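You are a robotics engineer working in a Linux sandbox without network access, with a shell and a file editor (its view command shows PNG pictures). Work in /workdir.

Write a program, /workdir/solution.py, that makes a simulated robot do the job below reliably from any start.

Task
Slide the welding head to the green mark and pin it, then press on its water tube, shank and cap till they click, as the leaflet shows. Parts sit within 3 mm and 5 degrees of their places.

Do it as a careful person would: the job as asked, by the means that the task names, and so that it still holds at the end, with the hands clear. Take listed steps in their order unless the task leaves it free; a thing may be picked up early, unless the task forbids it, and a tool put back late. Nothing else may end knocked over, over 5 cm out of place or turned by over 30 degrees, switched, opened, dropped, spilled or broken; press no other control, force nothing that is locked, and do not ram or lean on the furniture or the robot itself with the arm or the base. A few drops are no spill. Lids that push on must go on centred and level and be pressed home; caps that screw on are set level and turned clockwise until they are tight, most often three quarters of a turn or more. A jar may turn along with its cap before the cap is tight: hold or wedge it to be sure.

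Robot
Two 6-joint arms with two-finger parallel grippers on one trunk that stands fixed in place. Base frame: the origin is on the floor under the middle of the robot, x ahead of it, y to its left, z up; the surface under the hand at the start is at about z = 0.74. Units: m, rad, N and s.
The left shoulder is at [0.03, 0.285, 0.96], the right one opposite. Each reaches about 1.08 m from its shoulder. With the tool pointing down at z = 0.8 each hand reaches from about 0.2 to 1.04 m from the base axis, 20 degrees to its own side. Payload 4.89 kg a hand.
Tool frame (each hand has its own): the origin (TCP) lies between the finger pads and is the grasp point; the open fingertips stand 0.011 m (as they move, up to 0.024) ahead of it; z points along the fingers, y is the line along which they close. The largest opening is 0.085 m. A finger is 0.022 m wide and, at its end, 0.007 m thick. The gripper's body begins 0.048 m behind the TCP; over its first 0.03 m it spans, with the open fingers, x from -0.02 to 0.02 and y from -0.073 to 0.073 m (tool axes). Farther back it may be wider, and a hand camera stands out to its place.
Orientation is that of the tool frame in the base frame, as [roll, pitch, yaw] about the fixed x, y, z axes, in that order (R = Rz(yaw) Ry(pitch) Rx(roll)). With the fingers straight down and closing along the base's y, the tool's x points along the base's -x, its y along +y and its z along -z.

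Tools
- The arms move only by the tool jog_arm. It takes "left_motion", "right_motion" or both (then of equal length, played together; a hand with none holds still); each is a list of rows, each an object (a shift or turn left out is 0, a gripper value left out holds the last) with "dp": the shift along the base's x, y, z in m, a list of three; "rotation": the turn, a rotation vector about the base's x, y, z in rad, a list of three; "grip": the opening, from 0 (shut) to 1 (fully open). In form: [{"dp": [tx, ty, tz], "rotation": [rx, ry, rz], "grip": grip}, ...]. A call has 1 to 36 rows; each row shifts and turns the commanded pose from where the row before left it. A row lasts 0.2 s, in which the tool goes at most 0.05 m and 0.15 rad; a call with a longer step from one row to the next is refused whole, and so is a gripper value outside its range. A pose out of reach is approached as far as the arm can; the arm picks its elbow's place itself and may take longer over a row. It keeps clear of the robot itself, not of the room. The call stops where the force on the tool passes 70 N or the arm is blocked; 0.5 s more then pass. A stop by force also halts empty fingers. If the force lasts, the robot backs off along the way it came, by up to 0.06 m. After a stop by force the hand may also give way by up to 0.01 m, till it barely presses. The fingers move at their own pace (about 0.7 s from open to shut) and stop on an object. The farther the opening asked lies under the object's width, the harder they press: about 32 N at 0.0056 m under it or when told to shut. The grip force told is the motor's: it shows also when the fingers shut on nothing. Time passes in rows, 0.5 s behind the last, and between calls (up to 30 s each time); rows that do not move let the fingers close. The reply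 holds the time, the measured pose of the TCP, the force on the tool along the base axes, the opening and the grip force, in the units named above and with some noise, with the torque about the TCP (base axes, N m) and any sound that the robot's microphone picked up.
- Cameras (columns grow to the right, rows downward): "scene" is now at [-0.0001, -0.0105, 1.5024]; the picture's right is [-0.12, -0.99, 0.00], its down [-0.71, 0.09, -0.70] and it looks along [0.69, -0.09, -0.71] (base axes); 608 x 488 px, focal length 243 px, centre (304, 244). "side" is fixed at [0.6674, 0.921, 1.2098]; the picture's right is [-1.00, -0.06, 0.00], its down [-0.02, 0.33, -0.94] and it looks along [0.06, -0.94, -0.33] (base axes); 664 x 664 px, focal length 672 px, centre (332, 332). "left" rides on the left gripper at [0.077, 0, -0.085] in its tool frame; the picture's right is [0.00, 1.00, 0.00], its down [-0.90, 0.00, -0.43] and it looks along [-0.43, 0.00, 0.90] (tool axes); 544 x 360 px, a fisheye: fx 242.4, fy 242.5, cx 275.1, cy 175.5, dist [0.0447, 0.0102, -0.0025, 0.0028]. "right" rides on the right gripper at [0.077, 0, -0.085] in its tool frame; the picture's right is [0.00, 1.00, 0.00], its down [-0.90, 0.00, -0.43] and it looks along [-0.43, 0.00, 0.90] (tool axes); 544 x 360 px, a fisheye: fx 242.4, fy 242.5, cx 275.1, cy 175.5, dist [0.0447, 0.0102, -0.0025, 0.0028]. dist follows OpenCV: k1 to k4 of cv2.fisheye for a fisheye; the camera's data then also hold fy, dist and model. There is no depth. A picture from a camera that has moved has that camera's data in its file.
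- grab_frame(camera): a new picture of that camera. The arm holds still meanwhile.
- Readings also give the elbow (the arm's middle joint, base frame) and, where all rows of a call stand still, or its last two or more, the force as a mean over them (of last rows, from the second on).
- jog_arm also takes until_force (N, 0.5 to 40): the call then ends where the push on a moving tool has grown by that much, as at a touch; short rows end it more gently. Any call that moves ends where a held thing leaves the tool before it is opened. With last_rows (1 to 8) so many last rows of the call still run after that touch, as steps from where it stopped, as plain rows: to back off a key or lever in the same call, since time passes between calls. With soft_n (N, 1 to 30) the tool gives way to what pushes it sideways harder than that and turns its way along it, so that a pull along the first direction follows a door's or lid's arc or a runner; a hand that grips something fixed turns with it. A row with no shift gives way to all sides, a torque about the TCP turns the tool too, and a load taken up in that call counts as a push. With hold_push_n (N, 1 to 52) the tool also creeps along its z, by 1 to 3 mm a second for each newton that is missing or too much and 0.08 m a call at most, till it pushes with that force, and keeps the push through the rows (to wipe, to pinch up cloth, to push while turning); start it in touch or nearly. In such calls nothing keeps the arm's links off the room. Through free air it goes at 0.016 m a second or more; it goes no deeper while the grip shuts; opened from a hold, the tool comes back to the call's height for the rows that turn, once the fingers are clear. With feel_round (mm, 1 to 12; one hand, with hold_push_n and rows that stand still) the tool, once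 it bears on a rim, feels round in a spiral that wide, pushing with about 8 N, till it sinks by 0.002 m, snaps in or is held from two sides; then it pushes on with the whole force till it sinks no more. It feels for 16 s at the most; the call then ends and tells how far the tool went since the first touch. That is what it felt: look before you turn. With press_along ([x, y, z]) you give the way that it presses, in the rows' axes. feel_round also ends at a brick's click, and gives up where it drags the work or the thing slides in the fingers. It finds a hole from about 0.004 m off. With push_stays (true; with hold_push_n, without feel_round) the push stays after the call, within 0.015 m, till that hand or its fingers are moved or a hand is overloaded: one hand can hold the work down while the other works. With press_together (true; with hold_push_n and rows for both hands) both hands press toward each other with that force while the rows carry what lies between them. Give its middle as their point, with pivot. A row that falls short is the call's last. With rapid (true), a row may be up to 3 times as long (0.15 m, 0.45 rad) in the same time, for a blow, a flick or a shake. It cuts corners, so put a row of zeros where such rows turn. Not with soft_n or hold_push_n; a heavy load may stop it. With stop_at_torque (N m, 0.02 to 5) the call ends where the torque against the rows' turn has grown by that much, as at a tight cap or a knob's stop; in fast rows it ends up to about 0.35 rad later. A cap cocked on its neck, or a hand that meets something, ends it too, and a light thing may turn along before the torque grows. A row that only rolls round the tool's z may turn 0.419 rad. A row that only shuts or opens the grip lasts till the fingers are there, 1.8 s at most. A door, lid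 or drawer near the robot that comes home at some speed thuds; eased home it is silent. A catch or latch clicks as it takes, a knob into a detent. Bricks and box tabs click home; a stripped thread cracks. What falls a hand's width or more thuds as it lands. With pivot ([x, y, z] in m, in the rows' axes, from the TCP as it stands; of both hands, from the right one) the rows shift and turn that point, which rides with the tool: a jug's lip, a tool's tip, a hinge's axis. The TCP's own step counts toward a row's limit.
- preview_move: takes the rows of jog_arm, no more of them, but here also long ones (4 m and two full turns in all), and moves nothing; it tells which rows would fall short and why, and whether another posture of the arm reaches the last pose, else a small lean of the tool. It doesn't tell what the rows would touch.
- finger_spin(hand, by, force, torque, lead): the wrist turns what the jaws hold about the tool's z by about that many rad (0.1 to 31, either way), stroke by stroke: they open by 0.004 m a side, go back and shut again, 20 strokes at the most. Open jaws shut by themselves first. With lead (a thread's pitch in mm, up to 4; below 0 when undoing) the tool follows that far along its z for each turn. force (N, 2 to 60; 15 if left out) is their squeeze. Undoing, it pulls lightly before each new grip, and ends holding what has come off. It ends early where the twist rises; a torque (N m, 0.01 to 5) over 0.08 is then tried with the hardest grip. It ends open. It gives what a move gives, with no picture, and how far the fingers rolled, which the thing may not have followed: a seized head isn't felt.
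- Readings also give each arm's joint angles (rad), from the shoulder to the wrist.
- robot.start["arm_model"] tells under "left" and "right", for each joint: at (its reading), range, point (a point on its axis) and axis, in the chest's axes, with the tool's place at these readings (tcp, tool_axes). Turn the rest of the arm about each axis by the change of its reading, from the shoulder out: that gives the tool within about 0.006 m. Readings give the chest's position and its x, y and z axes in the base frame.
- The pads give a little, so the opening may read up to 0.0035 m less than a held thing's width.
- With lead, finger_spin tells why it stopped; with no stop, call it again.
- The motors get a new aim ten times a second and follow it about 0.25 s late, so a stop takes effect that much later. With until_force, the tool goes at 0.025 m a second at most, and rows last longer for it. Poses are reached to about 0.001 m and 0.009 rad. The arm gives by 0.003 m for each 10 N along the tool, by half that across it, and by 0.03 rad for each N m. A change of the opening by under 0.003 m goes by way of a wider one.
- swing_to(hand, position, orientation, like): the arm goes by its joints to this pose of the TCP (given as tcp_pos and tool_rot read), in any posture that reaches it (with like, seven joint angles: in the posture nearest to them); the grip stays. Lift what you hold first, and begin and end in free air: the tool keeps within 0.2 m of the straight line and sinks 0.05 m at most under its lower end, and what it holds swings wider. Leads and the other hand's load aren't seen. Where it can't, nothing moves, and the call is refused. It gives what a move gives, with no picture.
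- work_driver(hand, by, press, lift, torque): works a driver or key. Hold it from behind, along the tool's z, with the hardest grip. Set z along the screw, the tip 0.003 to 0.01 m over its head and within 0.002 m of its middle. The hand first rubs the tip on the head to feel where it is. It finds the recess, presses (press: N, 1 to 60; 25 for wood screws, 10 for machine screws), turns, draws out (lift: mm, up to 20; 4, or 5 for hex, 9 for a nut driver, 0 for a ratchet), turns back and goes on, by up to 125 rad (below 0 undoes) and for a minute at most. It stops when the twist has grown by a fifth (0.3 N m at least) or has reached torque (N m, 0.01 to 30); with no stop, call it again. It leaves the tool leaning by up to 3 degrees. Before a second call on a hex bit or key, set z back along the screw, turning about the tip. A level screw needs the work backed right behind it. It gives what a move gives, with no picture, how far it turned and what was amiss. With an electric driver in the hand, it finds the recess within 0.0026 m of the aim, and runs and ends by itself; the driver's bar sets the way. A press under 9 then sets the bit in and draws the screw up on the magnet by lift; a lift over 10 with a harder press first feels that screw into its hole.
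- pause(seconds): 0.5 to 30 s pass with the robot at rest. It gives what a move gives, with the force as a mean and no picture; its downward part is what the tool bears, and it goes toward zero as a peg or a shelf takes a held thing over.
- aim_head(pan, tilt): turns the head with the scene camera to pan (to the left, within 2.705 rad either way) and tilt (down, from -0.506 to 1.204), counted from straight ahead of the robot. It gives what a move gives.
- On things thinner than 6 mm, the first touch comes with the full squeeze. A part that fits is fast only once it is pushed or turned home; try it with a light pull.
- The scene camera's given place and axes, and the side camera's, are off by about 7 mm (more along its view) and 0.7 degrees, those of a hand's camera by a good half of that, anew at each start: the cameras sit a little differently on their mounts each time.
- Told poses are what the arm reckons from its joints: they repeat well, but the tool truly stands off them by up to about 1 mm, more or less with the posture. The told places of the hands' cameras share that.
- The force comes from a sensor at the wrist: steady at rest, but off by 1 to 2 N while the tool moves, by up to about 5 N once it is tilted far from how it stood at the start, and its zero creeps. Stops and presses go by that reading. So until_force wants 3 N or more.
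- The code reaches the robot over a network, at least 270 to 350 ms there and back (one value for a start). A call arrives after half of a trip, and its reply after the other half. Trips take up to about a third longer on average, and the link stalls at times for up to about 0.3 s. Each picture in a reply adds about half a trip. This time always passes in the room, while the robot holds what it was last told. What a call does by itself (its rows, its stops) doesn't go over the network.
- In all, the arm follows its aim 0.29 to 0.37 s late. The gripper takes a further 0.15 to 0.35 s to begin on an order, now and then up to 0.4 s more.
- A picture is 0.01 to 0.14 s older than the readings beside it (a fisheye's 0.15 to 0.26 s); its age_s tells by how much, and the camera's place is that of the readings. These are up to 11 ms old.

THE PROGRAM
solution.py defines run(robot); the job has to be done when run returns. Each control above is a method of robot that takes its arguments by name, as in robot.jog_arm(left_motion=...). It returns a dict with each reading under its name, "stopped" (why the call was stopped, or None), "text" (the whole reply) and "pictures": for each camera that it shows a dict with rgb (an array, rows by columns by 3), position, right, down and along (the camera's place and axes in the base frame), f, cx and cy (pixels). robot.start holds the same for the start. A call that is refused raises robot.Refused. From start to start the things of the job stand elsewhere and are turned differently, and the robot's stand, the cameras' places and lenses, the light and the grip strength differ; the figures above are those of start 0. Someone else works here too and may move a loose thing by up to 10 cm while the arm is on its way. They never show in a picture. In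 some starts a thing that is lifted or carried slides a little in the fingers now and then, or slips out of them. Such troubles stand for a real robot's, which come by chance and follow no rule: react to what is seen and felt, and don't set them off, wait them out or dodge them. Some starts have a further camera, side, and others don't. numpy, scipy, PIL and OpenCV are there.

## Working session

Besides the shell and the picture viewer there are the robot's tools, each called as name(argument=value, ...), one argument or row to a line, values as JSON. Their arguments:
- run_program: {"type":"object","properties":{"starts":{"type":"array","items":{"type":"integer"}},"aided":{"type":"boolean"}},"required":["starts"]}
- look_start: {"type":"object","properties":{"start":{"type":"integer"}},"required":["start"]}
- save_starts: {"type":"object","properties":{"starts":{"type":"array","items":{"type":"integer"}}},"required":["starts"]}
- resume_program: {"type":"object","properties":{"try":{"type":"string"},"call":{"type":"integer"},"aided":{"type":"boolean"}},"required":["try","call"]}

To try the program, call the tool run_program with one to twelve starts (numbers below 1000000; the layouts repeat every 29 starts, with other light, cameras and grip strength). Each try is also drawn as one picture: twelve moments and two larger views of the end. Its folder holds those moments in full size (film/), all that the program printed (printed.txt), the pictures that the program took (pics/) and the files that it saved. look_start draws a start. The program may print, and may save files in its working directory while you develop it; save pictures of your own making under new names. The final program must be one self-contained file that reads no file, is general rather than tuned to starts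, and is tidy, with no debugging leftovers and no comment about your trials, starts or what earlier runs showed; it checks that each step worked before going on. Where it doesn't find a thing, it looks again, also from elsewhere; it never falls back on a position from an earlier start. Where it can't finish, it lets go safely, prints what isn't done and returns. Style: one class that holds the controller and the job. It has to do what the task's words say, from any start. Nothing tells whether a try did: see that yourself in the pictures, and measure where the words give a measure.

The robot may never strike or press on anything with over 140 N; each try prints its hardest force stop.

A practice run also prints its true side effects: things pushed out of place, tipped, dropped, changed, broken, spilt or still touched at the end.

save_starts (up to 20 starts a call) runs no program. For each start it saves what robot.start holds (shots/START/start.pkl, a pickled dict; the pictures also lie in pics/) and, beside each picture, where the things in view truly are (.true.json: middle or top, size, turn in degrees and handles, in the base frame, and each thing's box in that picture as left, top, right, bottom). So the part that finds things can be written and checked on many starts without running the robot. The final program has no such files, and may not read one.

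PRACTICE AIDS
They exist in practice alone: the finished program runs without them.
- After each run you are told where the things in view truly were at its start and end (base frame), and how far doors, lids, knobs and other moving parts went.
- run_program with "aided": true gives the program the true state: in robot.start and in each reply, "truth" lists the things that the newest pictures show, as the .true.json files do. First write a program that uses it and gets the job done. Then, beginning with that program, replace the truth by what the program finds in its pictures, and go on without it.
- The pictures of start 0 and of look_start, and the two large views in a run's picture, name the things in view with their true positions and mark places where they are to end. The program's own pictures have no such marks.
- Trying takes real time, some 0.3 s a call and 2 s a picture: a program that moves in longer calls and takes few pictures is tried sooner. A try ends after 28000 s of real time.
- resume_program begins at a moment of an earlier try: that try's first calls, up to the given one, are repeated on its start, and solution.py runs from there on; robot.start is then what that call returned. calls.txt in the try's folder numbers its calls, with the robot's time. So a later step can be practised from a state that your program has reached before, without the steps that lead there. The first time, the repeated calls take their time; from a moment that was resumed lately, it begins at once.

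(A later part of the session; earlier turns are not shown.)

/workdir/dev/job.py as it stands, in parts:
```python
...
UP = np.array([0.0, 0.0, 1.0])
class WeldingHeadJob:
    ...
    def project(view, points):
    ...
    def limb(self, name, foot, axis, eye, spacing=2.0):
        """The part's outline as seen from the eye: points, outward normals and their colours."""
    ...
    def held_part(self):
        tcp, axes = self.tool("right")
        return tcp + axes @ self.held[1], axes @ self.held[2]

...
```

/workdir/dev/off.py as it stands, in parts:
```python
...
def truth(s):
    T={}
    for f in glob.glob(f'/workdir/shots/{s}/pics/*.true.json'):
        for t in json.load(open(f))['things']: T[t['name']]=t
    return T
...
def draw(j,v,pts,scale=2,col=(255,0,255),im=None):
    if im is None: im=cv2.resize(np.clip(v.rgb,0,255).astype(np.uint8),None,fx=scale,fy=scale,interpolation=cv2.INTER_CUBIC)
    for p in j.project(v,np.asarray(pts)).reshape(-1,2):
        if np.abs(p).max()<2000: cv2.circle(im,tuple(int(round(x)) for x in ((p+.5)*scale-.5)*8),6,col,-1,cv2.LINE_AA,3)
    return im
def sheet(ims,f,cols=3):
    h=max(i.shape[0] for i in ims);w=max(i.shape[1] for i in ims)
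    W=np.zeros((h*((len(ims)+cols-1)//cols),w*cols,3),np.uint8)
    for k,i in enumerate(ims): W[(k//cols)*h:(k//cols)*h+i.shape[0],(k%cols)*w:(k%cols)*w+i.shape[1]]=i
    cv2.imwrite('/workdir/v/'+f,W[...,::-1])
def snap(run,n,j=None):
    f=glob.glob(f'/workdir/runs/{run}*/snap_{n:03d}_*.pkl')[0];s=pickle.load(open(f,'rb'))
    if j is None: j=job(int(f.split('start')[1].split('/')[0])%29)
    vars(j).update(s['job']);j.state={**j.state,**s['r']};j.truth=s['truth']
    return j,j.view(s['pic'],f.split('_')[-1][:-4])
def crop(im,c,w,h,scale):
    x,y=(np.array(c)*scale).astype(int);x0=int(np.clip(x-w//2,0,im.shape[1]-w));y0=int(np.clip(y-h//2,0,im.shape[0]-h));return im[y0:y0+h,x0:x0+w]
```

```bash
cd /workdir; sed -n 830,1170p dev/job.py
```

```text
                              weight[good]))

            def misses(trial):
                new_foot, new_axis = pose_of(trial)
                turn = Rotation.from_rotvec(np.cross(axis, new_axis)).as_matrix()
                return np.concatenate([((self.project(view, new_foot + local @ turn.T) - edge) * across).sum(axis=1)
                                       for view, local, edge, across, _ in marks]) + 0.25 * trial[-1]

            def cost(trial):
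                errors = misses(trial) / (0.3 * window)
                return np.r_[errors / (1 + errors ** 2) ** 0.35 * weights * 0.3 * window / 0.6, trial]

            weights = np.concatenate([mark[-1] for mark in marks])
            if len(weights) < 8:
                return pose_of(values), 0.0
            values = least_squares(cost, values, max_nfev=12).x
            share = (np.abs(misses(values)) < 1).sum() / total
        return pose_of(values), share

    def refine_part(self, name, foot, axis, views, masks, windows=(4, 2.5, 1.5), firm=False):
        """Refines the pose of a resting part; with firm, its height and slope are taken as known."""
        middle = self.PARTS[name].middle * MM
        if abs(axis[2]) > 0.9:
            lean = (2.5 if self.in_holder(foot, axis) and not firm else 0.1) * DEG
            pivot, rise, turns = 0.0, 0.3 * MM, np.array([[1.0, 0, 0], [0, 1, 0]]) * lean
        else:
            slope = self.unit(np.cross(UP, axis)) * (0.3 if firm else 6) * DEG
            pivot, rise, turns = middle, (0.3 if firm else 2) * MM, np.array([UP * 10 * DEG, slope])

        def pose_of(values):
            new_axis = Rotation.from_rotvec(values[3:5] @ turns).apply(axis)
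            return foot + pivot * (axis - new_axis) + values[:3] * [5 * MM, 5 * MM, rise], new_axis

        return self.fit_outline(name, pose_of, 5, views, masks, windows)[0]

    def agreement(self, name, foot, axis, views):
        """The part's likeness in the view that shows it worst."""
        return min(self.likeness(name, foot, axis, [view], [self.open_to_view(view)])[0] for view in views)

    def fit_in_hand(self, view, slid=None):
        """Fits the held part as it was gripped, or, given how far it slid, with more freedom: (foot, axis, share)."""
        (name, foot, axis), (tcp, axes) = self.held, view.tool
        length = self.PARTS[name].outline[-1][0] * MM
        pivot = foot + axis * np.clip(([0, 0, 0.012] - foot) @ axis, 0, 0.6 * length if name == "cap" else length)
        along, across, tilt = (0.7 * MM, 0.5 * MM, 1.5 * DEG) if slid is None else (4 * MM, 1.2 * MM, 5 * DEG)

        def pose_of(values):
            turn = Rotation.from_rotvec([values[4] * 0.4 * DEG, values[3] * tilt, 0])
            shift = (values[0] * along - (slid or 0)) * axis + values[1] * across * np.cross(axis, [0, 1, 0])
            new_foot = pivot + turn.apply(foot + shift - pivot) + [0, values[2] * 0.6 * MM, 0]
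            return tcp + axes @ new_foot, axes @ turn.apply(axis)

        windows = (3, 1.5) if slid is None else (6, 3, 1.5)
        (new_foot, new_axis), share = self.fit_outline(name, pose_of, 5, [view], [view.free], windows)
        return (new_foot - tcp) @ axes, self.unit(new_axis @ axes * [1, 0, 1]), share

    # ---------------------------------------------------------------- looking round

    def find_slide(self):
        """Finds the slide from afar, then measures it and the right camera's seat on the hand from close by."""
        pictures = self.robot.start["pictures"]
        views = [self.view(pictures[camera], camera) for camera in ("scene", "left", "right") if camera in pictures]
        self.park_left()
        score, frame, offset = max((self.spot_slide(view) for view in views), key=lambda found: found[0])
        for pan in (0.0, -0.5, 0.5):
            if score < 0.7:
                self.call("aim_head", pan=pan, tilt=0.8)
                views.append(self.take("scene"))
                score, frame, offset = max((score, frame, offset), self.spot_slide(views[-1]), key=lambda f: f[0])
        self.require(score > 0.5, "the welding head was not found")
        self.slide, self.offset = frame, offset
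        self.update_leaflet(views)
        views = []
        for heading, lean, distance in ((0, 0, 0.32), (70, 5, 0.25), (-45, 10, 0.25), (20, 25, 0.22), (100, 10, 0.27),
                                        (-20, 0, 0.27), (45, 15, 0.27)):
            view = self.look_at(self.on_head([-10, 0, 83]), self.slide[3] + heading * DEG, lean * DEG, distance)
            if view is None:
                continue
            if not views:
                score, frame, offset = self.spot_slide(view)
                if score > 0.55 and np.linalg.norm((frame - self.slide)[:2]) < 0.1:
                    self.slide, self.offset = frame, offset
            views.append(view)
            error = self.calibrate(views)
            self.update_leaflet(views)
            if sum(len(view.screws) > 1 for view in views) >= 4 and error < 0.4:
                return views
        self.require(error < 0.6 and sum(len(view.screws) for view in views) > 8, "the slide could not be measured")
        return views

    def calibrate(self, views):
        for window in (14, 6, 2.5):
            self.guess_offset(views)
            for view in views:
                self.spot_screws(view, window)
            error = self.fit_slide(views, calibrate=True)
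        return error

    def guess_offset(self, views):
        if not any(index > 3 for view in views for index in view.screws):
            offsets = np.arange(-0.04, 0.09, 0.002)
            scores = [self.match(views, self.slide_groups(offset), self.slide[None])[0] for offset in offsets]
            self.offset = offsets[np.argmax(scores)]

    def measure_slide(self, view):
        """Measures the slide and its carriage anew in one view; tells whether both showed."""
        before = self.slide, self.offset
        for window in (6, 2.5):
            self.spot_screws(view, window)
            self.slide, self.offset = before
            error = self.fit_slide([view], calibrate=False)
        if error < 0.5 and len(view.screws) > 2 and min(view.screws) < 4 <= max(view.screws):
            return True
        self.slide, self.offset = before
        return False

    def update_leaflet(self, views):
        score, frame = self.spot_leaflet(views)
        if score > 0.6:
            self.leaflet = frame

    def update_holder(self, views, place):
        """Finds the holder near a place, or forgets one that is no longer there."""
        if self.holder is not None and np.linalg.norm((self.holder[:3] - place)[:2]) < 0.15:
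            place = self.holder[:3]
        elif self.holder is not None:
            return
        score, frame = self.spot_holder(views, place, 0.13)
        if score > 0.7:
            self.holder = frame

    def search_places(self):
        """Places that together show the whole bench, those beside the slide's free end first."""
        return self.place(self.slide, [(-110, -220, 0), (130, -220, 0), (-170, -20, 0), (190, -60, 0), (0, -420, 0),
                                       (270, -330, 0), (-230, -400, 0), (-170, 230, 0), (0, 420, 0), (120, 180, 0)])

    def overview(self, place):
        return self.look_at(place, self.bearing(place), 5 * DEG, 0.38)

    def survey(self, views):
        """Notes where the holder and the parts seem to be."""
        places = self.search_places()[:2]
        wide = [view for view in map(self.overview, places) if view is not None]
        score, frame = self.spot_holder(wide + views[:1], places.mean(axis=0), 0.3)
        if score > 0.7:
            self.holder = frame
        for name in self.PARTS:
            found = self.spot_part(name, wide + views[:2])
            if found:
                self.loose[name] = found[0][1:]

    def inspect(self, name, place):
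        """Looks at a place from two sides and notes all that stands round it; tells whether the part is there."""
        views = [self.look_at(place, self.bearing(place) + turn * DEG, 12 * DEG, 0.23) for turn in (-35, 35)]
        views = [view for view in views if view is not None]
        if not views:
            return False
        self.update_holder(views, place)
        for other in [other for other in self.PARTS if other not in self.fitted]:
            found = [(self.agreement(other, *entry[1:], views), *entry) for entry in self.spot_part(other, views, place)]
            found = [entry for entry in found if entry[0] > 0.5]
            if found:
                self.loose[other] = max(found, key=lambda entry: entry[0] + entry[1])[2:]
            elif other == name:
                self.loose.pop(name, None)
        return name in self.loose

    def middle(self, name, foot, axis):
        return foot + axis * self.PARTS[name].middle * MM

    def confirm(self, name, place):
        """Inspects a place, and again where the part shows well away from it."""
        for _ in range(3):
            if not self.inspect(name, place):
                return False
            place, before = self.middle(name, *self.loose[name]), place
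            if np.linalg.norm(place - before) < 0.06:
                break
        return True

    def locate(self, name):
        """Finds a loose part: where it was last seen, else anywhere on the bench."""
        if name in self.loose and self.confirm(name, self.middle(name, *self.loose[name])):
            return True
        tried = []
        for place in self.search_places():
            view = self.overview(place)
            for score, foot, axis in self.spot_part(name, [view]) if view is not None else []:
                point = self.middle(name, foot, axis)
                if score > 0.6 and all(np.linalg.norm(point - other) > 0.05 for other in tried):
                    tried.append(point)
                    if self.confirm(name, point):
                        return True
        return False

    # ---------------------------------------------------------------- sliding the head

    def park_left(self):
        pose = self.pose("left")
        height = max(pose[2], self.bench + 0.36)
        self.move(self.raised(pose, height - pose[2]), np.array([0.42, 0.5, height, 0, 0]), hand="left", step=0.045)

    def watch_carriage(self):
        """Measures the carriage from the side of the slide that the left hand leaves free."""
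        self.keep_off = [(self.place(self.slide, [0, 150, 500]), np.eye(3), np.array([0.13, 0.13, 0.33]), True)]
        target, seen = self.on_head([0, 10, 83]), False
        for heading, lean in ((40, 10), (20, 20), (65, 5), (90, 10)):
            view = self.look_at(target, self.slide[3] + heading * DEG, lean * DEG, 0.3)
            seen = view is not None and self.measure_slide(view)
            if view is not None and not seen:
                expected, view.screws = self.offset, {}
                self.guess_offset([view])
                seen = self.measure_slide(view)
                self.offset = self.offset if seen else expected
            if seen:
                break
        self.keep_off = []
        self.require(seen, "the welding head could not be seen")

    def slide_head(self, mark):
        """Takes the head by its knob to the mark."""
        self.watch_carriage()
        for _ in range(4):
            if abs(self.offset - mark) < 0.001:
                break
            knob = np.r_[self.on_head([0, 125, 144]), self.slide[3], 0]
            self.move(self.raised(knob, 0.12), self.raised(knob, 0.035), hand="left", opening=0.05)
            if not self.move(knob, hand="left", step=0.004, until_force=8):
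                self.set_opening(0, "left")
                for lag in (0.0006, 0, 0) if 0.018 < self.opening("left") < 0.03 else ():
                    way = mark - self.offset + lag * np.sign(mark - self.offset)
                    start = self.pose("left")
                    self.move(start + np.r_[way * self.turn(self.slide[3])[:, 1], 0, 0], hand="left", step=0.004,
                              until_force=20)
                    self.offset += (self.pose("left") - start)[:3] @ self.turn(self.slide[3])[:, 1]
                    if not self.measure_slide(self.take()) or abs(self.offset - mark) < 0.0005:
                        break
                self.set_opening(0.05, "left")
            self.move(self.raised(self.pose("left"), 0.14), hand="left")
            if not self.measure_slide(self.take()):
                self.watch_carriage()
        self.park_left()
        self.require(abs(self.offset - mark) < 0.002, "the welding head would not go to the mark")

    # ---------------------------------------------------------------- planning a grip

    def seat(self, name):
        return self.on_head(self.PARTS[name].seat)

    def held_part(self):
        tcp, axes = self.tool("right")
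        return tcp + axes @ self.held[1], axes @ self.held[2]

    @staticmethod
    def upright_lean(axis):
        """The hand's lean at which a part held with this axis (tool frame) stands upright."""
        return np.arctan2(-axis[0], -axis[2])

    def holding(self, foot_in_tool, foot, heading, lean):
        """The hand's pose that brings a held part's foot to a point."""
        return np.r_[foot - self.attitude(heading, lean) @ foot_in_tool, heading, lean]

    def grip_at(self, name, foot, axis, heading, lean, height):
        """The grip with the fingertips at this height of the part, or, with no height, round its middle."""
        part, axes = self.PARTS[name], self.attitude(heading, lean)
        tip, along = self.tip_reach(part.width * MM), axis @ axes
        corners = np.array([[-0.011, 0, tip], [0.011, 0, tip]])
        floor = min(self.support(self.middle(name, foot, axis)), foot[2]) + 0.001
        if height is None:
            tcp = self.middle(name, foot, axis) - axes @ [0, 0, tip - 0.01]
            tcp[2] += max(0, floor - (tcp + corners @ axes.T)[:, 2].min())
        else:
            crossing = foot + axis * height * MM
            edge = np.clip(0.015 * np.tan(self.upright_lean(along)), -0.008, 0.008)
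            if lean < -DEG:
                edge = min(edge, (crossing[2] - floor) / np.sin(-lean) - 0.011)
            tcp = crossing - axes @ [edge, 0, tip]
        return SimpleNamespace(pose=np.r_[tcp, heading, lean], foot=(foot - tcp) @ axes, axis=along, height=height)

    def room_over(self, pose, opening, solids):
        """The least gap on the way straight down to a pose."""
        if self.arm_spheres(pose) is None:
            return -np.inf
        poses = [self.within_reach(self.raised(pose, height)) for height in (0, 0.025, 0.06)]
        return self.clearance(poses, self.hand_spheres(opening), solids)

    @staticmethod
    def cheapest(options, extra_cost):
        """Of options (cost, ...), the one whose cost and extra cost are least: (sum, option), or None."""
        best = (np.inf, None)
        for option in sorted(options, key=lambda entry: entry[0]):
            if option[0] >= best[0]:
                break
            best = min(best, (option[0] + extra_cost(*option[1:]), option), key=lambda entry: entry[0])
        return best if best[1] is not None else None

    @staticmethod
    def tightness(gap, enough):
        return np.inf if gap < 0.0007 else 0.01 / min(gap, enough) - 0.01 / enough

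    def plan_fitting(self, name, foot_in_tool, lean):
        """The best heading for fitting a part held so: (cost, heading), or None."""
        solids = self.slide_solids() + [solid for solid in self.obstacles(but=name)[len(self.SOLIDS):]
                                        if name == "pin" or np.linalg.norm((solid[0] - self.seat(name))[:2]) > 0.01]
        opening, best = (self.PARTS[name].width + 10) * MM, 45 if name == "pin" else 0

        def extra_cost(heading):
            pose = self.holding(foot_in_tool, self.seat(name), heading, lean)
            return self.tightness(self.room_over(pose, opening, solids), 0.006)

        plan = self.cheapest([(abs(turn - best) / 60, self.slide[3] + turn * DEG) for turn in range(-40, 111, 5)],
                             extra_cost)
        return plan and (plan[0], plan[1][1])

    def plan_grip(self, name, foot, axis, direct=True):
        """The best grip on a loose part: one that it can be fitted from, or else one to lay it down anew with."""
        part, solids, ahead = self.PARTS[name], self.obstacles(but=name), self.bearing(foot)
        tilt, azimuth = np.arccos(np.clip(axis[2], -1, 1)), ahead + self.wrap(np.arctan2(axis[1], axis[0]) - ahead)
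        if np.sin(tilt) < 0.1:
            stances = [(ahead + turn * DEG, np.pi * (axis[2] < 0)) for turn in range(-140, 141, 10)]
        else:
            stances = [(azimuth, tilt), (ahead + self.wrap(azimuth + np.pi - ahead), -tilt)]
        options = []
        for (heading, slope), (gap, cost) in product(stances, ((10, 0), (6, 0.5), (3.5, 1.5))):
            cost += abs(heading - ahead) / 2
            if direct:
                leans = [(lean * DEG - slope, abs(lean - (50 if tilt > 1 else 20)) / 20) for lean in range(0, 71, 10)]
                options += [(cost + more + 0.4 * rank, heading, lean, height, gap) for lean, more in leans
                            for rank, height in enumerate(part.grips) if abs(lean) < 65 * DEG]
            else:
                leans = (45,) if abs(axis[2]) > 0.9 else (0, 15, 30)
                options += [(cost + lean / 20, heading, lean * DEG, None, gap) for lean in leans]
        fittings = {}

        def extra_cost(heading, lean, height, gap):
            grip = self.grip_at(name, foot, axis, heading, lean, height)
            key = round(self.upright_lean(grip.axis) / DEG / 5), height
            if direct and key not in fittings:
                fittings[key] = self.plan_fitting(name, grip.foot, self.upright_lean(grip.axis))
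            if direct and fittings[key] is None:
                return np.inf
```

```bash
cd /workdir; sed -n 1170,1476p dev/job.py; cat dev/hook.py dev/off.py dev/ed.py dev/brief.sh dev/mk.sh
```

```text
                return np.inf
            room = self.room_over(grip.pose, (part.width + 2 * gap) * MM, solids)
            return self.tightness(room, 0.01) + (fittings[key][0] if direct else 0)

        plan = self.cheapest(options, extra_cost)
        if plan is None:
            return None
        grip = self.grip_at(name, foot, axis, *plan[1][1:4])
        grip.opening, grip.cost = (part.width + 2 * plan[1][4]) * MM, plan[0]
        return grip

    # ---------------------------------------------------------------- picking and setting down

    def refresh_grip(self, name, grip, limit):
        """Follows the part with the planned grip by a new picture; None where it is not where it was."""
        view = self.take()
        foot, axis = self.refine_part(name, *self.loose[name], [view], [self.open_to_view(view)], firm=True)
        shift = self.middle(name, foot, axis) - self.middle(name, *self.loose[name])
        if self.agreement(name, foot, axis, [view]) < 0.35 or np.linalg.norm(shift) > limit:
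            return None
        self.loose[name] = foot, axis
        return self.grip_at(name, foot, axis, *grip.pose[3:], grip.height)

    def pick(self, name, grip):
        """Takes a loose part and lifts it; tells whether it is in the hand."""
        above = self.within_reach(self.raised(grip.pose, self.bench + self.CLUTTER + 0.035 - grip.pose[2]))
        if not self.travel(above, grip.opening):
            return False
        grip = self.refresh_grip(name, grip, 0.005)
        if grip is None:
            return False
        near = self.raised(grip.pose, 0.004)
        grip = self.refresh_grip(name, grip, 0.004) if self.descend(near, 0.005, 6) else None
        if grip is not None:
            self.move(grip.pose, step=0.001, until_force=5)
            self.set_opening(0)
            foot, axis = self.loose[name]
            tcp, axes = self.tool("right")
            if abs(self.opening() - self.PARTS[name].width * MM) < 0.0035:
                self.held = name, (foot - tcp) @ axes * [1, 0, 1], self.unit(axis @ axes * [1, 0, 1])
                self.move(self.raised(self.pose(), 0.025), step=0.006)
                return self.still_held()
            self.set_opening(self.opening() + 0.012)
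        self.move(above, step=0.015)
        return False

    def still_held(self):
        if self.held and self.opening() < 0.6 * self.PARTS[self.held[0]].width * MM:
            foot, _ = self.held_part()
            self.loose[self.held[0]] = np.r_[foot[:2], self.bench], UP
            self.held = None
        return self.held is not None

    def descend(self, goal, step, force):
        """Moves gently to the goal; tells whether it got there or met something."""
        for _ in range(5):
            before = self.pose()
            if not self.move(goal, step=step, until_force=force):
                return True
            if np.linalg.norm((self.pose() - before)[:3]) < 0.001 or (self.held and not self.still_held()):
                break
        return False

    def let_go(self):
        """Opens the fingers a little and takes the hand straight up."""
        self.set_opening(self.opening() + 0.011)
        self.held = None
        self.move(self.raised(self.pose(), 0.03), step=0.008)
        self.move(self.within_reach(self.raised(self.pose(), 0.05)), step=0.02)

    def set_down(self):
        """Stands or lays the held part on a free piece of the bench, so that it can be taken anew."""
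        name, foot_in_tool, axis_in_tool = self.held
        part, solids = self.PARTS[name], self.obstacles(but=name)
        upright = self.upright_lean(axis_in_tool)
        leans = [(self.wrap(upright - slope * DEG), slope) for slope in (0, 90, -90)]
        leans = [(lean, slope) for lean, slope in leans if abs(lean) < 65 * DEG]
        options = []
        for spot in self.place(self.slide, self.grid(range(-300, 101, 50), range(-350, 101, 50), [0])):
            room = self.distances(spot[None] + 0.01 * UP, solids)[0]
            if room > 0.06 and 0.42 < spot[0] < 0.85:
                options += [(0.3 / min(room, 0.14) + np.linalg.norm((spot - self.pose()[:3])[:2]) + abs(turn) / 200
                             + abs(slope) / 90, spot, self.bearing(spot) + turn * DEG, lean, slope)
                            for turn in range(-120, 121, 30) for lean, slope in leans]

        def resting(spot, heading, lean, slope):
            axis = self.direction(heading, slope * DEG)
            foot = spot + (UP * part.width / 2 * MM - axis * part.middle * MM if slope else 0)
            return foot, axis, self.holding(foot_in_tool, foot, heading, lean)

        def extra_cost(*option):
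            foot, axis, pose = resting(*option)
            cost = self.tightness(self.room_over(pose, self.opening() + 0.011, solids), 0.02)
            grip = self.plan_grip(name, foot, axis) if cost < np.inf else None
            return np.inf if grip is None else cost + max(grip.cost - 2, 0)

        plan = self.cheapest(options, extra_cost)
        if plan is not None:
            foot, axis, pose = resting(*plan[1][1:])
            self.travel(self.raised(pose, 0.04))
            if not self.still_held():
                return
            self.descend(self.raised(pose, -0.01), 0.002, 3)
        else:
            self.descend(self.raised(self.pose(), self.bench - self.pose()[2]), 0.003, 4)
        if self.still_held():
            self.loose[name] = self.held_part()
            self.let_go()

    # ---------------------------------------------------------------- fitting

    def check_in_hand(self, view):
        """Measures how the part sits between the pads now; tells whether it could."""
        fits = [self.fit_in_hand(view, slid) for slid in (None, 0, 0.004, 0.008, 0.013, -0.004)]
        foot, axis, share = max(fits, key=lambda fit: fit[2] + 0.06 * (fit is fits[0]))
        if share > 0.5:
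            self.held = self.held[0], foot, axis
        return share > 0.5

    def aim_part(self):
        """Brings the held part over its seat by way of a last look beside the slide; tells whether it got there."""
        name = self.held[0]
        part = self.PARTS[name]
        for looked in (False, True):
            lean = self.upright_lean(self.held[2])
            plan = self.plan_fitting(name, self.held[1], lean)
            if plan is None:
                return False
            height = max(part.entry * MM + 0.02, 0 if looked else self.CLUTTER + 0.01)
            point = self.on_head([part.seat[0], part.seat[1] if looked else -95, height / MM])
            arrived = self.travel(self.holding(self.held[1], point, plan[1], lean))
            if not self.still_held() or not arrived:
                return False
            if not looked:
                view = self.take()
                self.measure_slide(view)
                if not self.check_in_hand(view):
                    return False
        return True

    def over_seat(self):
        """The held part's foot, from its seat."""
        return self.held_part()[0] - self.seat(self.held[0])

    def line_up(self, aside):
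        """Brings the held part just over its mate in steps that average out the arm's scatter."""
        part = self.PARTS[self.held[0]]
        rise = (part.entry - part.seat[2]) * MM + 0.018 - self.over_seat()[2]
        if rise > 0.003:
            self.move(self.raised(self.pose(), rise), step=0.006)
        for count in range(1, 6):
            shift = (aside - self.over_seat()) * [1, 1, 0] / count - 0.003 * UP
            if self.jog("right", [{"dp": shift.tolist()}], until_force=5):
                break

    def sink(self, depth, step):
        """Goes straight down by so much; tells whether it got there or met something."""
        goal = self.pose()[2] - depth
        for _ in range(5):
            before = self.pose()[2]
            count = int(np.clip(np.ceil((before - goal) / step), 1, 36))
            stopped = self.jog("right", [{"dp": [0, 0, (goal - before) / count]}] * count, until_force=4)
            if not stopped or before - self.pose()[2] < 0.001:
                return not stopped
        return False

    def press(self, force, rows=6, **options):
        self.jog("right", [{}] * rows, hold_push_n=force, press_along=[0, 0, -1], **options)

    def due(self):
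        """How many clicks are missing on the parts that were fitted."""
        return sum(self.PARTS[name].clicks for name in self.fitted) - self.clicks

    def push_home(self):
        """Lowers the held part into its seat, feeling for the way where it catches; tells whether it is home."""
        name, aside = self.held[0], np.zeros(3)
        part = self.PARTS[name]
        self.line_up(aside)
        for _ in range(6):
            near = self.over_seat()[2] < 0.008 or self.sink(self.over_seat()[2] - 0.006, 0.002)
            if name == "shank" and near and self.due() > 0:
                aside = self.over_seat()
                self.line_up(aside + 0.006 * self.tool("right")[1][:, 1])
                self.sink(0.01, 0.001)
                self.press(7)
                if self.due() > 0:
                    return False
                self.line_up(aside)
                continue
            if near:
                self.sink(0.015, 0.001)
            if not self.still_held():
                return False
            if self.due() < 0 or self.over_seat()[2] < 0.005:
                self.press(5 if self.due() < 0 else part.press)
                if self.due() < 0 or not part.clicks:
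                    return True
            self.press(8, 5, feel_round=4)
            if not self.still_held():
                return False
        return False

    def press_top(self, name):
        """Presses a part that stands on its seat with the shut fingertips."""
        part = self.PARTS[name]
        top = self.seat(name) + UP * part.outline[-1][0] * MM
        tip, hand = np.array([0, 0, self.tip_reach(0)]), self.hand_spheres(0)
        solids = self.slide_solids()
        options = [(lean / 10 + abs(turn) / 60, self.holding(tip, top, self.slide[3] + turn * DEG, lean * DEG))
                   for lean in range(0, 36, 5) for turn in range(-30, 91, 15)]
        plan = self.cheapest(options, lambda pose: self.tightness(self.clearance([pose], hand, solids), 0.006))
        if plan is not None and self.travel(self.raised(plan[1][1], 0.03), 0.0):
            if not self.descend(self.raised(plan[1][1], -0.003), 0.001, 4):
                self.press(part.press + 4, 8)
            self.move(self.raised(self.pose(), 0.05), step=0.01)

    def seen_on_seat(self, name):
        """How far over its seat the part shows, or None where it does not stand there."""
        part, seat = self.PARTS[name], self.seat(name)
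        hidden = seat[2] + {"pin": 0.031, "tube": 0.027, "shank": 0.031, "cap": 0.003}[name]
        for heading in (45, -40, 80):
            view = self.look_at(self.middle(name, seat, UP), self.slide[3] + heading * DEG, 25 * DEG, 0.2)
            if view is None:
                continue
            self.hidden_below = hidden
            rises = np.arange(-0.002, 0.0121, 0.0005)
            scores = self.likeness(name, seat, UP, [view], [view.free], np.outer(rises, UP))
            self.hidden_below = None
            if scores.max() > 0.5:
                return rises[scores > scores.max() - 0.02].mean()
        return None

    def fit_part(self, name):
        """One go at taking a part to its seat; tells whether it sits there."""
        self.require(self.locate(name), f"the {name} was not found")
        grip = self.plan_grip(name, *self.loose[name])
        turn_over = grip is None
        if turn_over:
            grip = self.plan_grip(name, *self.loose[name], direct=False)
            self.require(grip is not None, f"there is no room to take the {name}")
        if not self.pick(name, grip):
            return False
        del self.loose[name]
        for _ in range(0 if turn_over else 3):
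            if not self.aim_part():
                break
            if self.push_home():
                self.let_go()
                return self.secure(name)
            if not self.still_held():
                break
            self.move(self.raised(self.pose(), self.on_head([0, 0, self.PARTS[name].entry + 15])[2]
                                  - self.held_part()[0][2]), step=0.005)
        if self.still_held():
            self.set_down()
        return False

    def secure(self, name):
        """Checks a part on its seat, and presses it from above until it is home."""
        for _ in range(3):
            self.fitted.append(name)
            rise = self.seen_on_seat(name)
            if rise is not None and rise < 0.003 and self.due() <= 0:
                return True
            if rise is not None:
                self.press_top(name)
            self.fitted.pop()
            if rise is None:
                break
        return False

    # ---------------------------------------------------------------- the job

    @staticmethod
    def require(condition, complaint):
        if not condition:
            raise RuntimeError(complaint)

    def work(self):
        views = self.find_slide()
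        mark = self.spot_mark(views)
        self.require(mark is not None, "the green mark was not found")
        self.survey(views)
        self.slide_head(mark)
        self.done.append("head")
        for name in self.PARTS:
            self.require(any(self.fit_part(name) for _ in range(6)), f"the {name} would not go home")
            self.done.append(name)

    def stand_clear(self):
        if self.held:
            self.set_down()
        if self.slide is not None:
            self.travel(np.array([0.45, -0.3, self.bench + 0.33, 0, 0]), self.FULL_OPENING)

    def run(self):
        try:
            self.work()
            print("Done: the head is pinned at the mark, and tube, shank and cap have clicked home.")
        except (RuntimeError, self.robot.Refused) as trouble:
            left = [step for step in ("head", *self.PARTS) if step not in self.done]
            print(f"Stopped: {trouble}. Not done: {', '.join(left)}.")
        self.stand_clear()


def run(robot):
    WeldingHeadJob(robot).run()


import pickle, time, traceback
np.set_printoptions(precision=4, suppress=True, linewidth=200)
NAMES = {'pin': 'locking pin', 'tube': 'brass water tube', 'shank': 'copper shank', 'cap': 'copper tip cap', 'head': 'welding head', 'holder': 'grey parts holder', 'leaflet': 'leaflet'}


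class Dev(WeldingHeadJob):
    n = 0; depth = 0; truth = {}; ncall = 0
    def log(self, *a):
        print('%6.1f c%d' % (self.state['time'], self.ncall), ' ' * self.depth, *a, flush=True)
    def call(self, control, **kw):
        r = super().call(control, **kw)
        self.ncall += 1
        for t in r.get('truth') or []:
            old = self.truth.get(t['name'])
            if old and 'tilt' in t and (np.abs(np.subtract(old['centre'], t['centre'])).max() > 0.003 or abs(old['tilt'] - t['tilt']) > 3) and not (self.held and NAMES[self.held[0]] == t['name']):
                self.log('TRUTH moved', t['name'], old['centre'], '->', t['centre'], t['tilt'], t['yaw'])
            self.truth[t['name']] = t
        extra = [l for l in r['text'].split('\n') if l and not l.startswith(('left_', 'right_', 'chest', 'head', 'time', 'left joints', 'right joints', 'picture', 'camera', 'truth'))]
        extra = [l.split(';')[0].replace('(right hand)', '').replace('the force on the tool changed by as much as was asked', 'TOUCH')[:150] for l in extra]
        if control != 'grab_frame' and (extra or 'hold_push_n' in kw):
            self.log('.', {k: v for k, v in kw.items() if 'motion' not in k and k != 'press_along'}, extra, 'F', self.state['right_force'], 'w', self.opening(), self.rel())
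        if control == 'grab_frame':
            self.n += 1
            keep = {k: v for k, v in vars(self).items() if k not in ('robot', 'state', 'truth')}
            pickle.dump({'pic': r['pictures'][kw['camera']], 'r': {k: v for k, v in self.state.items() if k != 'pictures'}, 'job': keep, 'truth': dict(self.truth)}, open('snap_%03d_%s.pkl' % (self.n, kw['camera']), 'wb'))
            if self.held and self.truth: self.log('pic', self.n, self.heldtruth())
        return r
    def heldtruth(self):
        t = self.truth.get(NAMES[self.held[0]])
        if not t: return ''
        f, a = self.held_part(); c = f + a * self.PARTS[self.held[0]].outline[-1][0] / 2000
        return 'true-believed %s tilt %d / %.1f' % (((t['centre'] - c) * 1000).round(1), t['tilt'], np.arccos(min(a[2], 1)) / DEG)
    def rel(self):
        return '' if not self.held else 'foot-seat %s' % ((self.held_part()[0] - self.seat(self.held[0])) * 1000).round(1)
    def where(self):
        out = []
        for n, (f, a) in self.loose.items():
            c = f + a * self.PARTS[n].outline[-1][0] / 2000; t = self.truth.get(NAMES[n])
            out.append('%s %s t%.0f%s' % (n, c.round(3), np.arccos(min(a[2], 1)) / DEG, '' if not t else ' err %s t%d' % (((c - t['centre']) * 1000).round(1), t['tilt'])))
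        return ' | '.join(out) + ' holder %s' % self.holder


def _wrap(name, show=None):
    def f(self, *a, **k):
        t = time.process_time(); self.depth += 1
        try: r = getattr(WeldingHeadJob, name)(self, *a, **k)
        finally: self.depth -= 1
        txt = show(self, r, *a) if show else r
        if txt is not False or not show: self.log(name, [x for x in a if isinstance(x, str)], '->', txt, '(pic %d, cpu %.1f)' % (self.n, time.process_time() - t))
        return r
    setattr(Dev, name, f)

_wrap('find_slide', lambda j, r: ([list(v.screws) for v in r], j.slide, round(j.offset, 4), j.mount * 1000, 'leaflet', j.leaflet))
_wrap('spot_mark'); _wrap('survey', lambda j, r, *a: j.where())
_wrap('measure_slide', lambda j, r, v: (r, list(v.screws), j.slide, round(j.offset, 4)))
_wrap('slide_head', lambda j, r, m: j.truth.get('welding head', {}).get('now'))
_wrap('inspect', lambda j, r, *a: (r, j.where()))
_wrap('look_at', lambda j, r, *a: 'NO VIEW %s' % (a,) if r is None else False)
_wrap('travel', lambda j, r, *a: 'FAILED %s at %s' % (a[0], j.pose()) if not r else False)
_wrap('plan_grip', lambda j, r, *a: False if j.held else None if r is None else 'head %.0f lean %.0f h %s open %.0f cost %.1f' % (r.pose[3] / DEG, r.pose[4] / DEG, r.height, r.opening * 1000, r.cost))
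_wrap('refresh_grip', lambda j, r, n, g, l: None if r is None else 'shift %s' % ((r.pose - g.pose)[:3] * 1000).round(1))
_wrap('pick', lambda j, r, *a: (r, j.opening(), j.state['right_finger_force'], j.held and j.held[1] * 1000))
_wrap('fit_in_hand', lambda j, r, v, slid=None: 'slid %s d %s lean %.1f share %.2f' % (slid, ((r[0] - j.held[1]) * 1000).round(1), (j.upright_lean(r[1]) - j.upright_lean(j.held[2])) / DEG, r[2]) if slid is None else False)
_wrap('check_in_hand', lambda j, r, v: (r, j.held[1] * 1000, round(j.upright_lean(j.held[2]) / DEG, 1), j.heldtruth()))
_wrap('aim_part', lambda j, r: (r, j.rel(), (j.pose()[3:] / DEG).round()))
_wrap('push_home', lambda j, r: (r, j.rel()))
for _n in ('seen_on_seat', 'press_top', 'set_down', 'secure', 'fit_part'): _wrap(_n)


def run(robot):
    j = Dev(robot)
    j.truth = {t['name']: t for t in robot.start.get('truth') or []}
    try: j.run()
    except Exception: traceback.print_exc(); print(traceback.format_exc())


def resumed(robot, run, n):
    import glob
    j = Dev.__new__(Dev); j.robot = robot; j.state = robot.start; j.truth = {}
    vars(j).update(pickle.load(open(glob.glob(f'/workdir/runs/{run}*/snap_{n:03d}_*.pkl')[0], 'rb'))['job'])
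    return j


def tell(j, *names):
    r = j.robot.grab_frame(camera='right')
    for t in r.get('truth', []):
        if t['name'] in [NAMES[n] for n in names]: print('     truth', t['name'], t['centre'], t.get('tilt'), t.get('foot_top_z'))
import sys,time,pickle,json,glob,numpy as np,cv2
from types import SimpleNamespace
from job import *
import cam
np.set_printoptions(precision=4,suppress=True,linewidth=160)
def job(s):
    d=pickle.load(open(f'/workdir/shots/{s}/start.pkl','rb'))
    return WeldingHeadJob(SimpleNamespace(start=d))
def truth(s):
    T={}
    for f in glob.glob(f'/workdir/shots/{s}/pics/*.true.json'):
        for t in json.load(open(f))['things']: T[t['name']]=t
    return T
def views(j,run):
    out=[]
    for s in cam.load(run):
        j.state={**j.state,**s['r']}
        out.append(j.view(s['pic'],'right'))
    return out
def draw(j,v,pts,scale=2,col=(255,0,255),im=None):
    if im is None: im=cv2.resize(np.clip(v.rgb,0,255).astype(np.uint8),None,fx=scale,fy=scale,interpolation=cv2.INTER_CUBIC)
    for p in j.project(v,np.asarray(pts)).reshape(-1,2):
        if np.abs(p).max()<2000: cv2.circle(im,tuple(int(round(x)) for x in ((p+.5)*scale-.5)*8),6,col,-1,cv2.LINE_AA,3)
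    return im
def sheet(ims,f,cols=3):
    h=max(i.shape[0] for i in ims);w=max(i.shape[1] for i in ims)
    W=np.zeros((h*((len(ims)+cols-1)//cols),w*cols,3),np.uint8)
    for k,i in enumerate(ims): W[(k//cols)*h:(k//cols)*h+i.shape[0],(k%cols)*w:(k%cols)*w+i.shape[1]]=i
    cv2.imwrite('/workdir/v/'+f,W[...,::-1])
def snap(run,n,j=None):
    f=glob.glob(f'/workdir/runs/{run}*/snap_{n:03d}_*.pkl')[0];s=pickle.load(open(f,'rb'))
    if j is None: j=job(int(f.split('start')[1].split('/')[0])%29)
    vars(j).update(s['job']);j.state={**j.state,**s['r']};j.truth=s['truth']
    return j,j.view(s['pic'],f.split('_')[-1][:-4])
def crop(im,c,w,h,scale):
    x,y=(np.array(c)*scale).astype(int);x0=int(np.clip(x-w//2,0,im.shape[1]-w));y0=int(np.clip(y-h//2,0,im.shape[0]-h));return im[y0:y0+h,x0:x0+w]
import sys
class Ed:
    def __init__(s,f='/workdir/dev/job.py'): s.f=f; s.s=open(f).read()
    def rep(s,a,b,n=1):
        assert s.s.count(a)==n,(a,s.s.count(a)); s.s=s.s.replace(a,b)
    def method(s,name,new):
        i=s.s.index('    def %s('%name)
        while s.s[:i].endswith(('    @staticmethod\n','    @classmethod\n','    @property\n')): i=s.s.rindex('    @',0,i)
        k=s.s.index('    def %s('%name)+5
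        import re
        m=re.search(r'\n\n(    def |    @|    # ----|\ndef )',s.s[k:])
        e=k+m.start()+1
        s.s=s.s[:i]+(new.strip('\n')+'\n' if new.strip() else '')+s.s[e+(0 if new.strip() else 1):]
    def save(s): open(s.f,'w').write(s.s)
#!/bin/sh
for r in "$@"; do for d in /workdir/runs/${r}*; do echo "=== $d"; grep -v -e "measure_slide \[\] -> (True" -e "stopped in row [0-9]* : TOUCH'\] F" -e "refresh_grip.*shift" -e " secure .*True" $d/printed.txt | sed -e 's/np.float64//g; s/array//g; s/, cpu [0-9.]*//' | cut -c1-${W:-260}; done; done
#!/bin/sh
cd /workdir; if [ "$1" = final ]; then cp dev/job.py solution.py; else cat dev/job.py dev/hook.py $1 > solution.py; fi; python3 -m py_compile solution.py && wc -l solution.py
```

```bash
cd /workdir; grep -n -e seen_on_seat -e press_top -e secure -e push_home -e check_in_hand runs/018_start*/printed.txt | cut -c1-200; ls runs/018_start2 | head -50; cat dev/t6.py
```

```text
runs/018_start0/printed.txt:24: 112.4 c52    check_in_hand [] -> (np.True_, array([18.4095,  0.8134, 61.3888]), np.float64(19.9), 'true-believed [-0.2 -1.2  0.6] tilt 1 / 0.0') (pic 19, cpu 0.1)
runs/018_start0/printed.txt:30: 132.8 c63   push_home [] -> (True, 'foot-seat [0.7 0.4 0.4]') (pic 19, cpu 0.0)
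runs/018_start0/printed.txt:31: 140.6 c68    seen_on_seat ['pin'] -> 0.0017500000000000003 (pic 20, cpu 0.0)
runs/018_start0/printed.txt:32: 140.6 c68   secure ['pin'] -> True (pic 20, cpu 0.0)
runs/018_start0/printed.txt:42: 168.1 c82    check_in_hand [] -> (np.True_, array([24.5962,  0.4357, 71.966 ]), np.float64(21.2), 'true-believed [ 0.7 -0.9  0.8] tilt 0 / 1.2') (pic 25, cpu 0.1)
runs/018_start0/printed.txt:47: 186.6 c92   push_home [] -> (True, 'foot-seat [ 0.2 -0.5 -0.4]') (pic 25, cpu 0.0)
runs/018_start0/printed.txt:48: 195.3 c97    seen_on_seat ['tube'] -> -0.0005 (pic 26, cpu 0.1)
runs/018_start0/printed.txt:49: 195.3 c97   secure ['tube'] -> True (pic 26, cpu 0.1)
runs/018_start0/printed.txt:59: 221.1 c110    check_in_hand [] -> (np.True_, array([19.6493,  0.3864, 60.3675]), np.float64(20.1), 'true-believed [-0.2 -0.3  0.1] tilt 1 / 0.5') (pic 31, cpu 0.1)
runs/018_start0/printed.txt:65: 246.0 c121   push_home [] -> (True, 'foot-seat [ 0.9 -0.6 -0.3]') (pic 31, cpu 0.0)
runs/018_start0/printed.txt:66: 254.7 c126    seen_on_seat ['shank'] -> 0.00025 (pic 32, cpu 0.1)
runs/018_start0/printed.txt:67: 254.7 c126   secure ['shank'] -> True (pic 32, cpu 0.1)
runs/018_start0/printed.txt:84: 307.0 c153    check_in_hand [] -> (np.True_, array([ 6.3369,  0.6386, 27.6186]), np.float64(20.3), 'true-believed [-0.1 -0.8  0.6] tilt 0 / 0.3') (pic 41, cpu 0.2)
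runs/018_start0/printed.txt:89: 323.6 c163   push_home [] -> (True, 'foot-seat [1.2 0.  0.7]') (pic 41, cpu 0.0)
runs/018_start0/printed.txt:90: 331.9 c168    seen_on_seat ['cap'] -> 0.0005 (pic 42, cpu 0.1)
runs/018_start0/printed.txt:91: 331.9 c168   secure ['cap'] -> True (pic 42, cpu 0.1)
runs/018_start1/printed.txt:16:  86.9 c38    check_in_hand [] -> (np.True_, array([17.9965, -0.1076, 61.155 ]), np.float64(19.7), 'true-believed [-0.6  0.3  0.9] tilt 1 / 0.1') (pic 14, cpu 0.2)
runs/018_start1/printed.txt:21: 106.0 c48   push_home [] -> (True, 'foot-seat [ 0.5 -0.   0.6]') (pic 14, cpu 0.0)
runs/018_start1/printed.txt:22: 113.7 c53    seen_on_seat ['pin'] -> 0.0017500000000000003 (pic 15, cpu 0.0)
runs/018_start1/printed.txt:23: 113.7 c53   secure ['pin'] -> True (pic 15, cpu 0.0)
runs/018_start1/printed.txt:33: 141.2 c67    check_in_hand [] -> (np.True_, array([18.4751, -1.1825, 59.8731]), np.float64(19.9), 'true-believed [-1.2  1.2  1.6] tilt 1 / 0.1') (pic 20, cpu 0.1)
runs/018_start1/printed.txt:38: 160.8 c77   push_home [] -> (True, 'foot-seat [-0.1 -0.6 -0.1]') (pic 20, cpu 0.0)
runs/018_start1/printed.txt:39: 169.4 c82    seen_on_seat ['tube'] -> -0.0007500000000000001 (pic 21, cpu 0.1)
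runs/018_start1/printed.txt:40: 169.4 c82   secure ['tube'] -> True (pic 21, cpu 0.1)
runs/018_start1/printed.txt:50: 195.8 c95    check_in_hand [] -> (np.True_, array([17.9365, -0.6511, 60.4392]), np.float64(18.4), 'true-believed [-0.4  0.8  0.2] tilt 0 / 1.6') (pic 26, cpu 0.2)
runs/018_start1/printed.txt:56: 220.9 c106   push_home [] -> (True, 'foot-seat [-0.5 -0.4 -0.4]') (pic 26, cpu 0.0)
runs/018_start1/printed.txt:57: 229.4 c111    seen_on_seat ['shank'] -> -0.00025 (pic 27, cpu 0.1)
runs/018_start1/printed.txt:58: 229.4 c111   secure ['shank'] -> True (pic 27, cpu 0.1)
runs/018_start1/printed.txt:68: 257.7 c125    check_in_hand [] -> (np.True_, array([ 7.1267,  0.0004, 28.1964]), np.float64(19.3), 'true-believed [-0.3  1.3 -1.3] tilt 0 / 0.7') (pic 32, cpu 0.1)
runs/018_start1/printed.txt:73: 274.6 c135   push_home [] -> (True, 'foot-seat [-0.6 -0.6  0.7]') (pic 32, cpu 0.0)
runs/018_start1/printed.txt:74: 283.1 c140    seen_on_seat ['cap'] -> -0.0010000000000000002 (pic 33, cpu 0.1)
runs/018_start1/printed.txt:75: 283.1 c140   secure ['cap'] -> True (pic 33, cpu 0.1)
runs/018_start2/printed.txt:18:  91.8 c42    check_in_hand [] -> (np.True_, array([16.8101, -0.5794, 61.0724]), np.float64(18.3), 'true-believed [-1.5 -1.   1.2] tilt 1 / 1.4') (pic 16, cpu 0.1)
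runs/018_start2/printed.txt:26: 119.1 c54   push_home [] -> (True, 'foot-seat [2.6 2.7 0. ]') (pic 16, cpu 0.0)
runs/018_start2/printed.txt:27: 127.1 c59    seen_on_seat ['pin'] -> 0.00375 (pic 17, cpu 0.0)
runs/018_start2/printed.txt:31: 145.7 c65    press_top ['pin'] -> None (pic 17, cpu 0.1)
runs/018_start2/printed.txt:32: 149.7 c68    seen_on_seat ['pin'] -> 0.0032500000000000003 (pic 18, cpu 0.1)
runs/018_start2/printed.txt:36: 168.5 c74    press_top ['pin'] -> None (pic 18, cpu 0.1)
runs/018_start2/printed.txt:37: 172.6 c77    seen_on_seat ['pin'] -> 0.0032500000000000003 (pic 19, cpu 0.1)
runs/018_start2/printed.txt:41: 191.4 c83    press_top ['pin'] -> None (pic 19, cpu 0.1)
runs/018_start2/printed.txt:42: 191.4 c83   secure ['pin'] -> False (pic 19, cpu 0.4)
runs/018_start3/printed.txt:17:  92.1 c40    check_in_hand [] -> (np.True_, array([18.5032,  1.2787, 61.3882]), np.float64(19.6), 'true-believed [ 0.9 -0.9  0.5] tilt 1 / 0.4') (pic 15, cpu 0.2)
runs/018_start3/printed.txt:23: 113.8 c51   push_home [] -> (True, 'foot-seat [0.3 0.8 0.4]') (pic 15, cpu 0.0)
runs/018_start3/printed.txt:24: 122.1 c56    seen_on_seat ['pin'] -> 0.0025 (pic 16, cpu 0.0)
runs/018_start3/printed.txt:25: 122.1 c56   secure ['pin'] -> True (pic 16, cpu 0.0)
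runs/018_start3/printed.txt:35: 149.8 c70    check_in_hand [] -> (np.True_, array([18.7662,  1.1148, 59.5534]), np.float64(20.0), 'true-believed [ 1.2 -1.1  0.9] tilt 0 / 0.1') (pic 21, cpu 0.1)
runs/018_start3/printed.txt:40: 170.0 c80   push_home [] -> (True, 'foot-seat [-0.4 -0.2 -0.2]') (pic 21, cpu 0.0)
runs/018_start3/printed.txt:41: 178.7 c85    seen_on_seat ['tube'] -> -0.0010000000000000002 (pic 22, cpu 0.1)
runs/018_start3/printed.txt:42: 178.7 c85   secure ['tube'] -> True (pic 22, cpu 0.1)
runs/018_start3/printed.txt:52: 206.0 c98    check_in_hand [] -> (np.True_, array([17.6568,  0.4823, 59.8352]), np.float64(19.8), 'true-believed [0.7 0.2 0.3] tilt 0 / 0.2') (pic 27, cpu 0.2)
runs/018_start3/printed.txt:57: 230.2 c108   push_home [] -> (True, 'foot-seat [ 0.8 -0.6 -0.5]') (pic 27, cpu 0.0)
runs/018_start3/printed.txt:58: 238.9 c113    seen_on_seat ['shank'] -> -0.0007500000000000001 (pic 28, cpu 0.1)
runs/018_start3/printed.txt:59: 238.9 c113   secure ['shank'] -> True (pic 28, cpu 0.1)
runs/018_start3/printed.txt:69: 267.7 c127    check_in_hand [] -> (np.True_, array([ 7.0824,  0.7359, 28.3943]), np.float64(19.7), 'true-believed [ 0.4 -0.6 -0.1] tilt 0 / 0.1') (pic 33, cpu 0.1)
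runs/018_start3/printed.txt:74: 285.3 c137   push_home [] -> (True, 'foot-seat [ 0.2 -0.3 -0.2]') (pic 33, cpu 0.0)
runs/018_start3/printed.txt:75: 294.7 c142    seen_on_seat ['cap'] -> -0.00025 (pic 34, cpu 0.1)
runs/018_start3/printed.txt:76: 294.7 c142   secure ['cap'] -> True (pic 34, cpu 0.1)
calls.txt
film
film.png
pics
printed.txt
snap_001_right.pkl
snap_002_right.pkl
snap_003_right.pkl
snap_004_right.pkl
snap_005_right.pkl
snap_006_right.pkl
snap_007_right.pkl
snap_008_right.pkl
snap_009_right.pkl
snap_010_right.pkl
snap_011_right.pkl
snap_012_right.pkl
snap_013_right.pkl
snap_014_right.pkl
snap_015_right.pkl
snap_016_right.pkl
snap_017_right.pkl
snap_018_right.pkl
snap_019_right.pkl
snap_020_right.pkl
snap_021_right.pkl
snap_022_right.pkl
snap_023_right.pkl
snap_024_right.pkl
snap_025_right.pkl
snap_026_right.pkl
snap_027_right.pkl
snap_028_right.pkl
snap_029_right.pkl
snap_030_right.pkl
snap_031_right.pkl
snap_032_right.pkl
snap_033_right.pkl
snap_034_right.pkl
snap_035_right.pkl
snap_036_right.pkl
snap_037_right.pkl
snap_038_right.pkl
snap_039_right.pkl
snap_040_right.pkl
solution.py
from off import *
ims=[]
for n in map(int,sys.argv[2:]):
    j,v=snap(sys.argv[1],n);name=j.held[0]
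    f,a=j.held_part();pts=j.limb(name,f,a,v.eye)[0]
    r=j.fit_in_hand(*j.held,v,(3,1.5));tcp,ax=v.tool
    print(n,name,(r[0]-j.held[1])*1000,(j.upright_lean(r[1])-j.upright_lean(j.held[2]))/DEG,r[2])
    im=draw(j,v,pts,4,(255,255,0))
    im=draw(j,v,j.limb(name,tcp+ax@r[0],ax@r[1],v.eye)[0],4,(0,255,255),im)
    m=cv2.resize(v.free,None,fx=4,fy=4,interpolation=cv2.INTER_NEAREST);im[cv2.morphologyEx(m,cv2.MORPH_GRADIENT,np.ones((2,2)))>0]=(255,0,255)
    ims.append(crop(im,j.project(v,pts).mean(0),400,700,4))
sheet(ims,'a.png',4)
```

```bash
cd /workdir/dev; cat > t7.py <<'E'
from off import *
ims=[]
for run,n in (('018_start0',20),('018_start1',15),('018_start2',17),('018_start3',16)):
    j,v=snap(run,n)
    seat=j.seat('pin');pts=j.limb('pin',seat,UP,v.eye,1.0)[0]
    im=draw(j,v,pts,8,(0,255,255))
    ims.append(crop(im,j.project(v,seat+0.035*UP),420,520,8))
    print(j.truth['locking pin'],seat)
for run,n in (('018_start0',19),('018_start1',14),('018_start2',16),('018_start3',15)):
    j,v=snap(run,n)
    f,a=j.held_part();pts=j.limb('pin',f,a,v.eye,2.0)[0]
    im=draw(j,v,pts,4,(0,255,255))
    ims.append(crop(im,j.project(v,pts).mean(0),420,520,4))
sheet(ims,'a.png',4)
E
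python3 t7.py
```

```text
{'name': 'locking pin', 'centre': [0.743, 0.005, 0.776], 'size': [0.023, 0.023, 0.051], 'yaw': 167.0, 'tilt': 0, 'foot_top_z': [0.751, 0.802]} [0.7418 0.0053 0.7503]
{'name': 'locking pin', 'centre': [0.793, -0.095, 0.776], 'size': [0.023, 0.023, 0.051], 'yaw': 61.0, 'tilt': 0, 'foot_top_z': [0.751, 0.802]} [ 0.7933 -0.0954  0.7504]
{'name': 'locking pin', 'centre': [0.743, 0.006, 0.777], 'size': [0.023, 0.023, 0.051], 'yaw': 146.0, 'tilt': 3, 'foot_top_z': [0.751, 0.803]} [0.7424 0.0045 0.7499]
{'name': 'locking pin', 'centre': [0.743, -0.095, 0.776], 'size': [0.023, 0.023, 0.051], 'yaw': -134.0, 'tilt': 0, 'foot_top_z': [0.751, 0.802]} [ 0.7416 -0.0951  0.7503]
```

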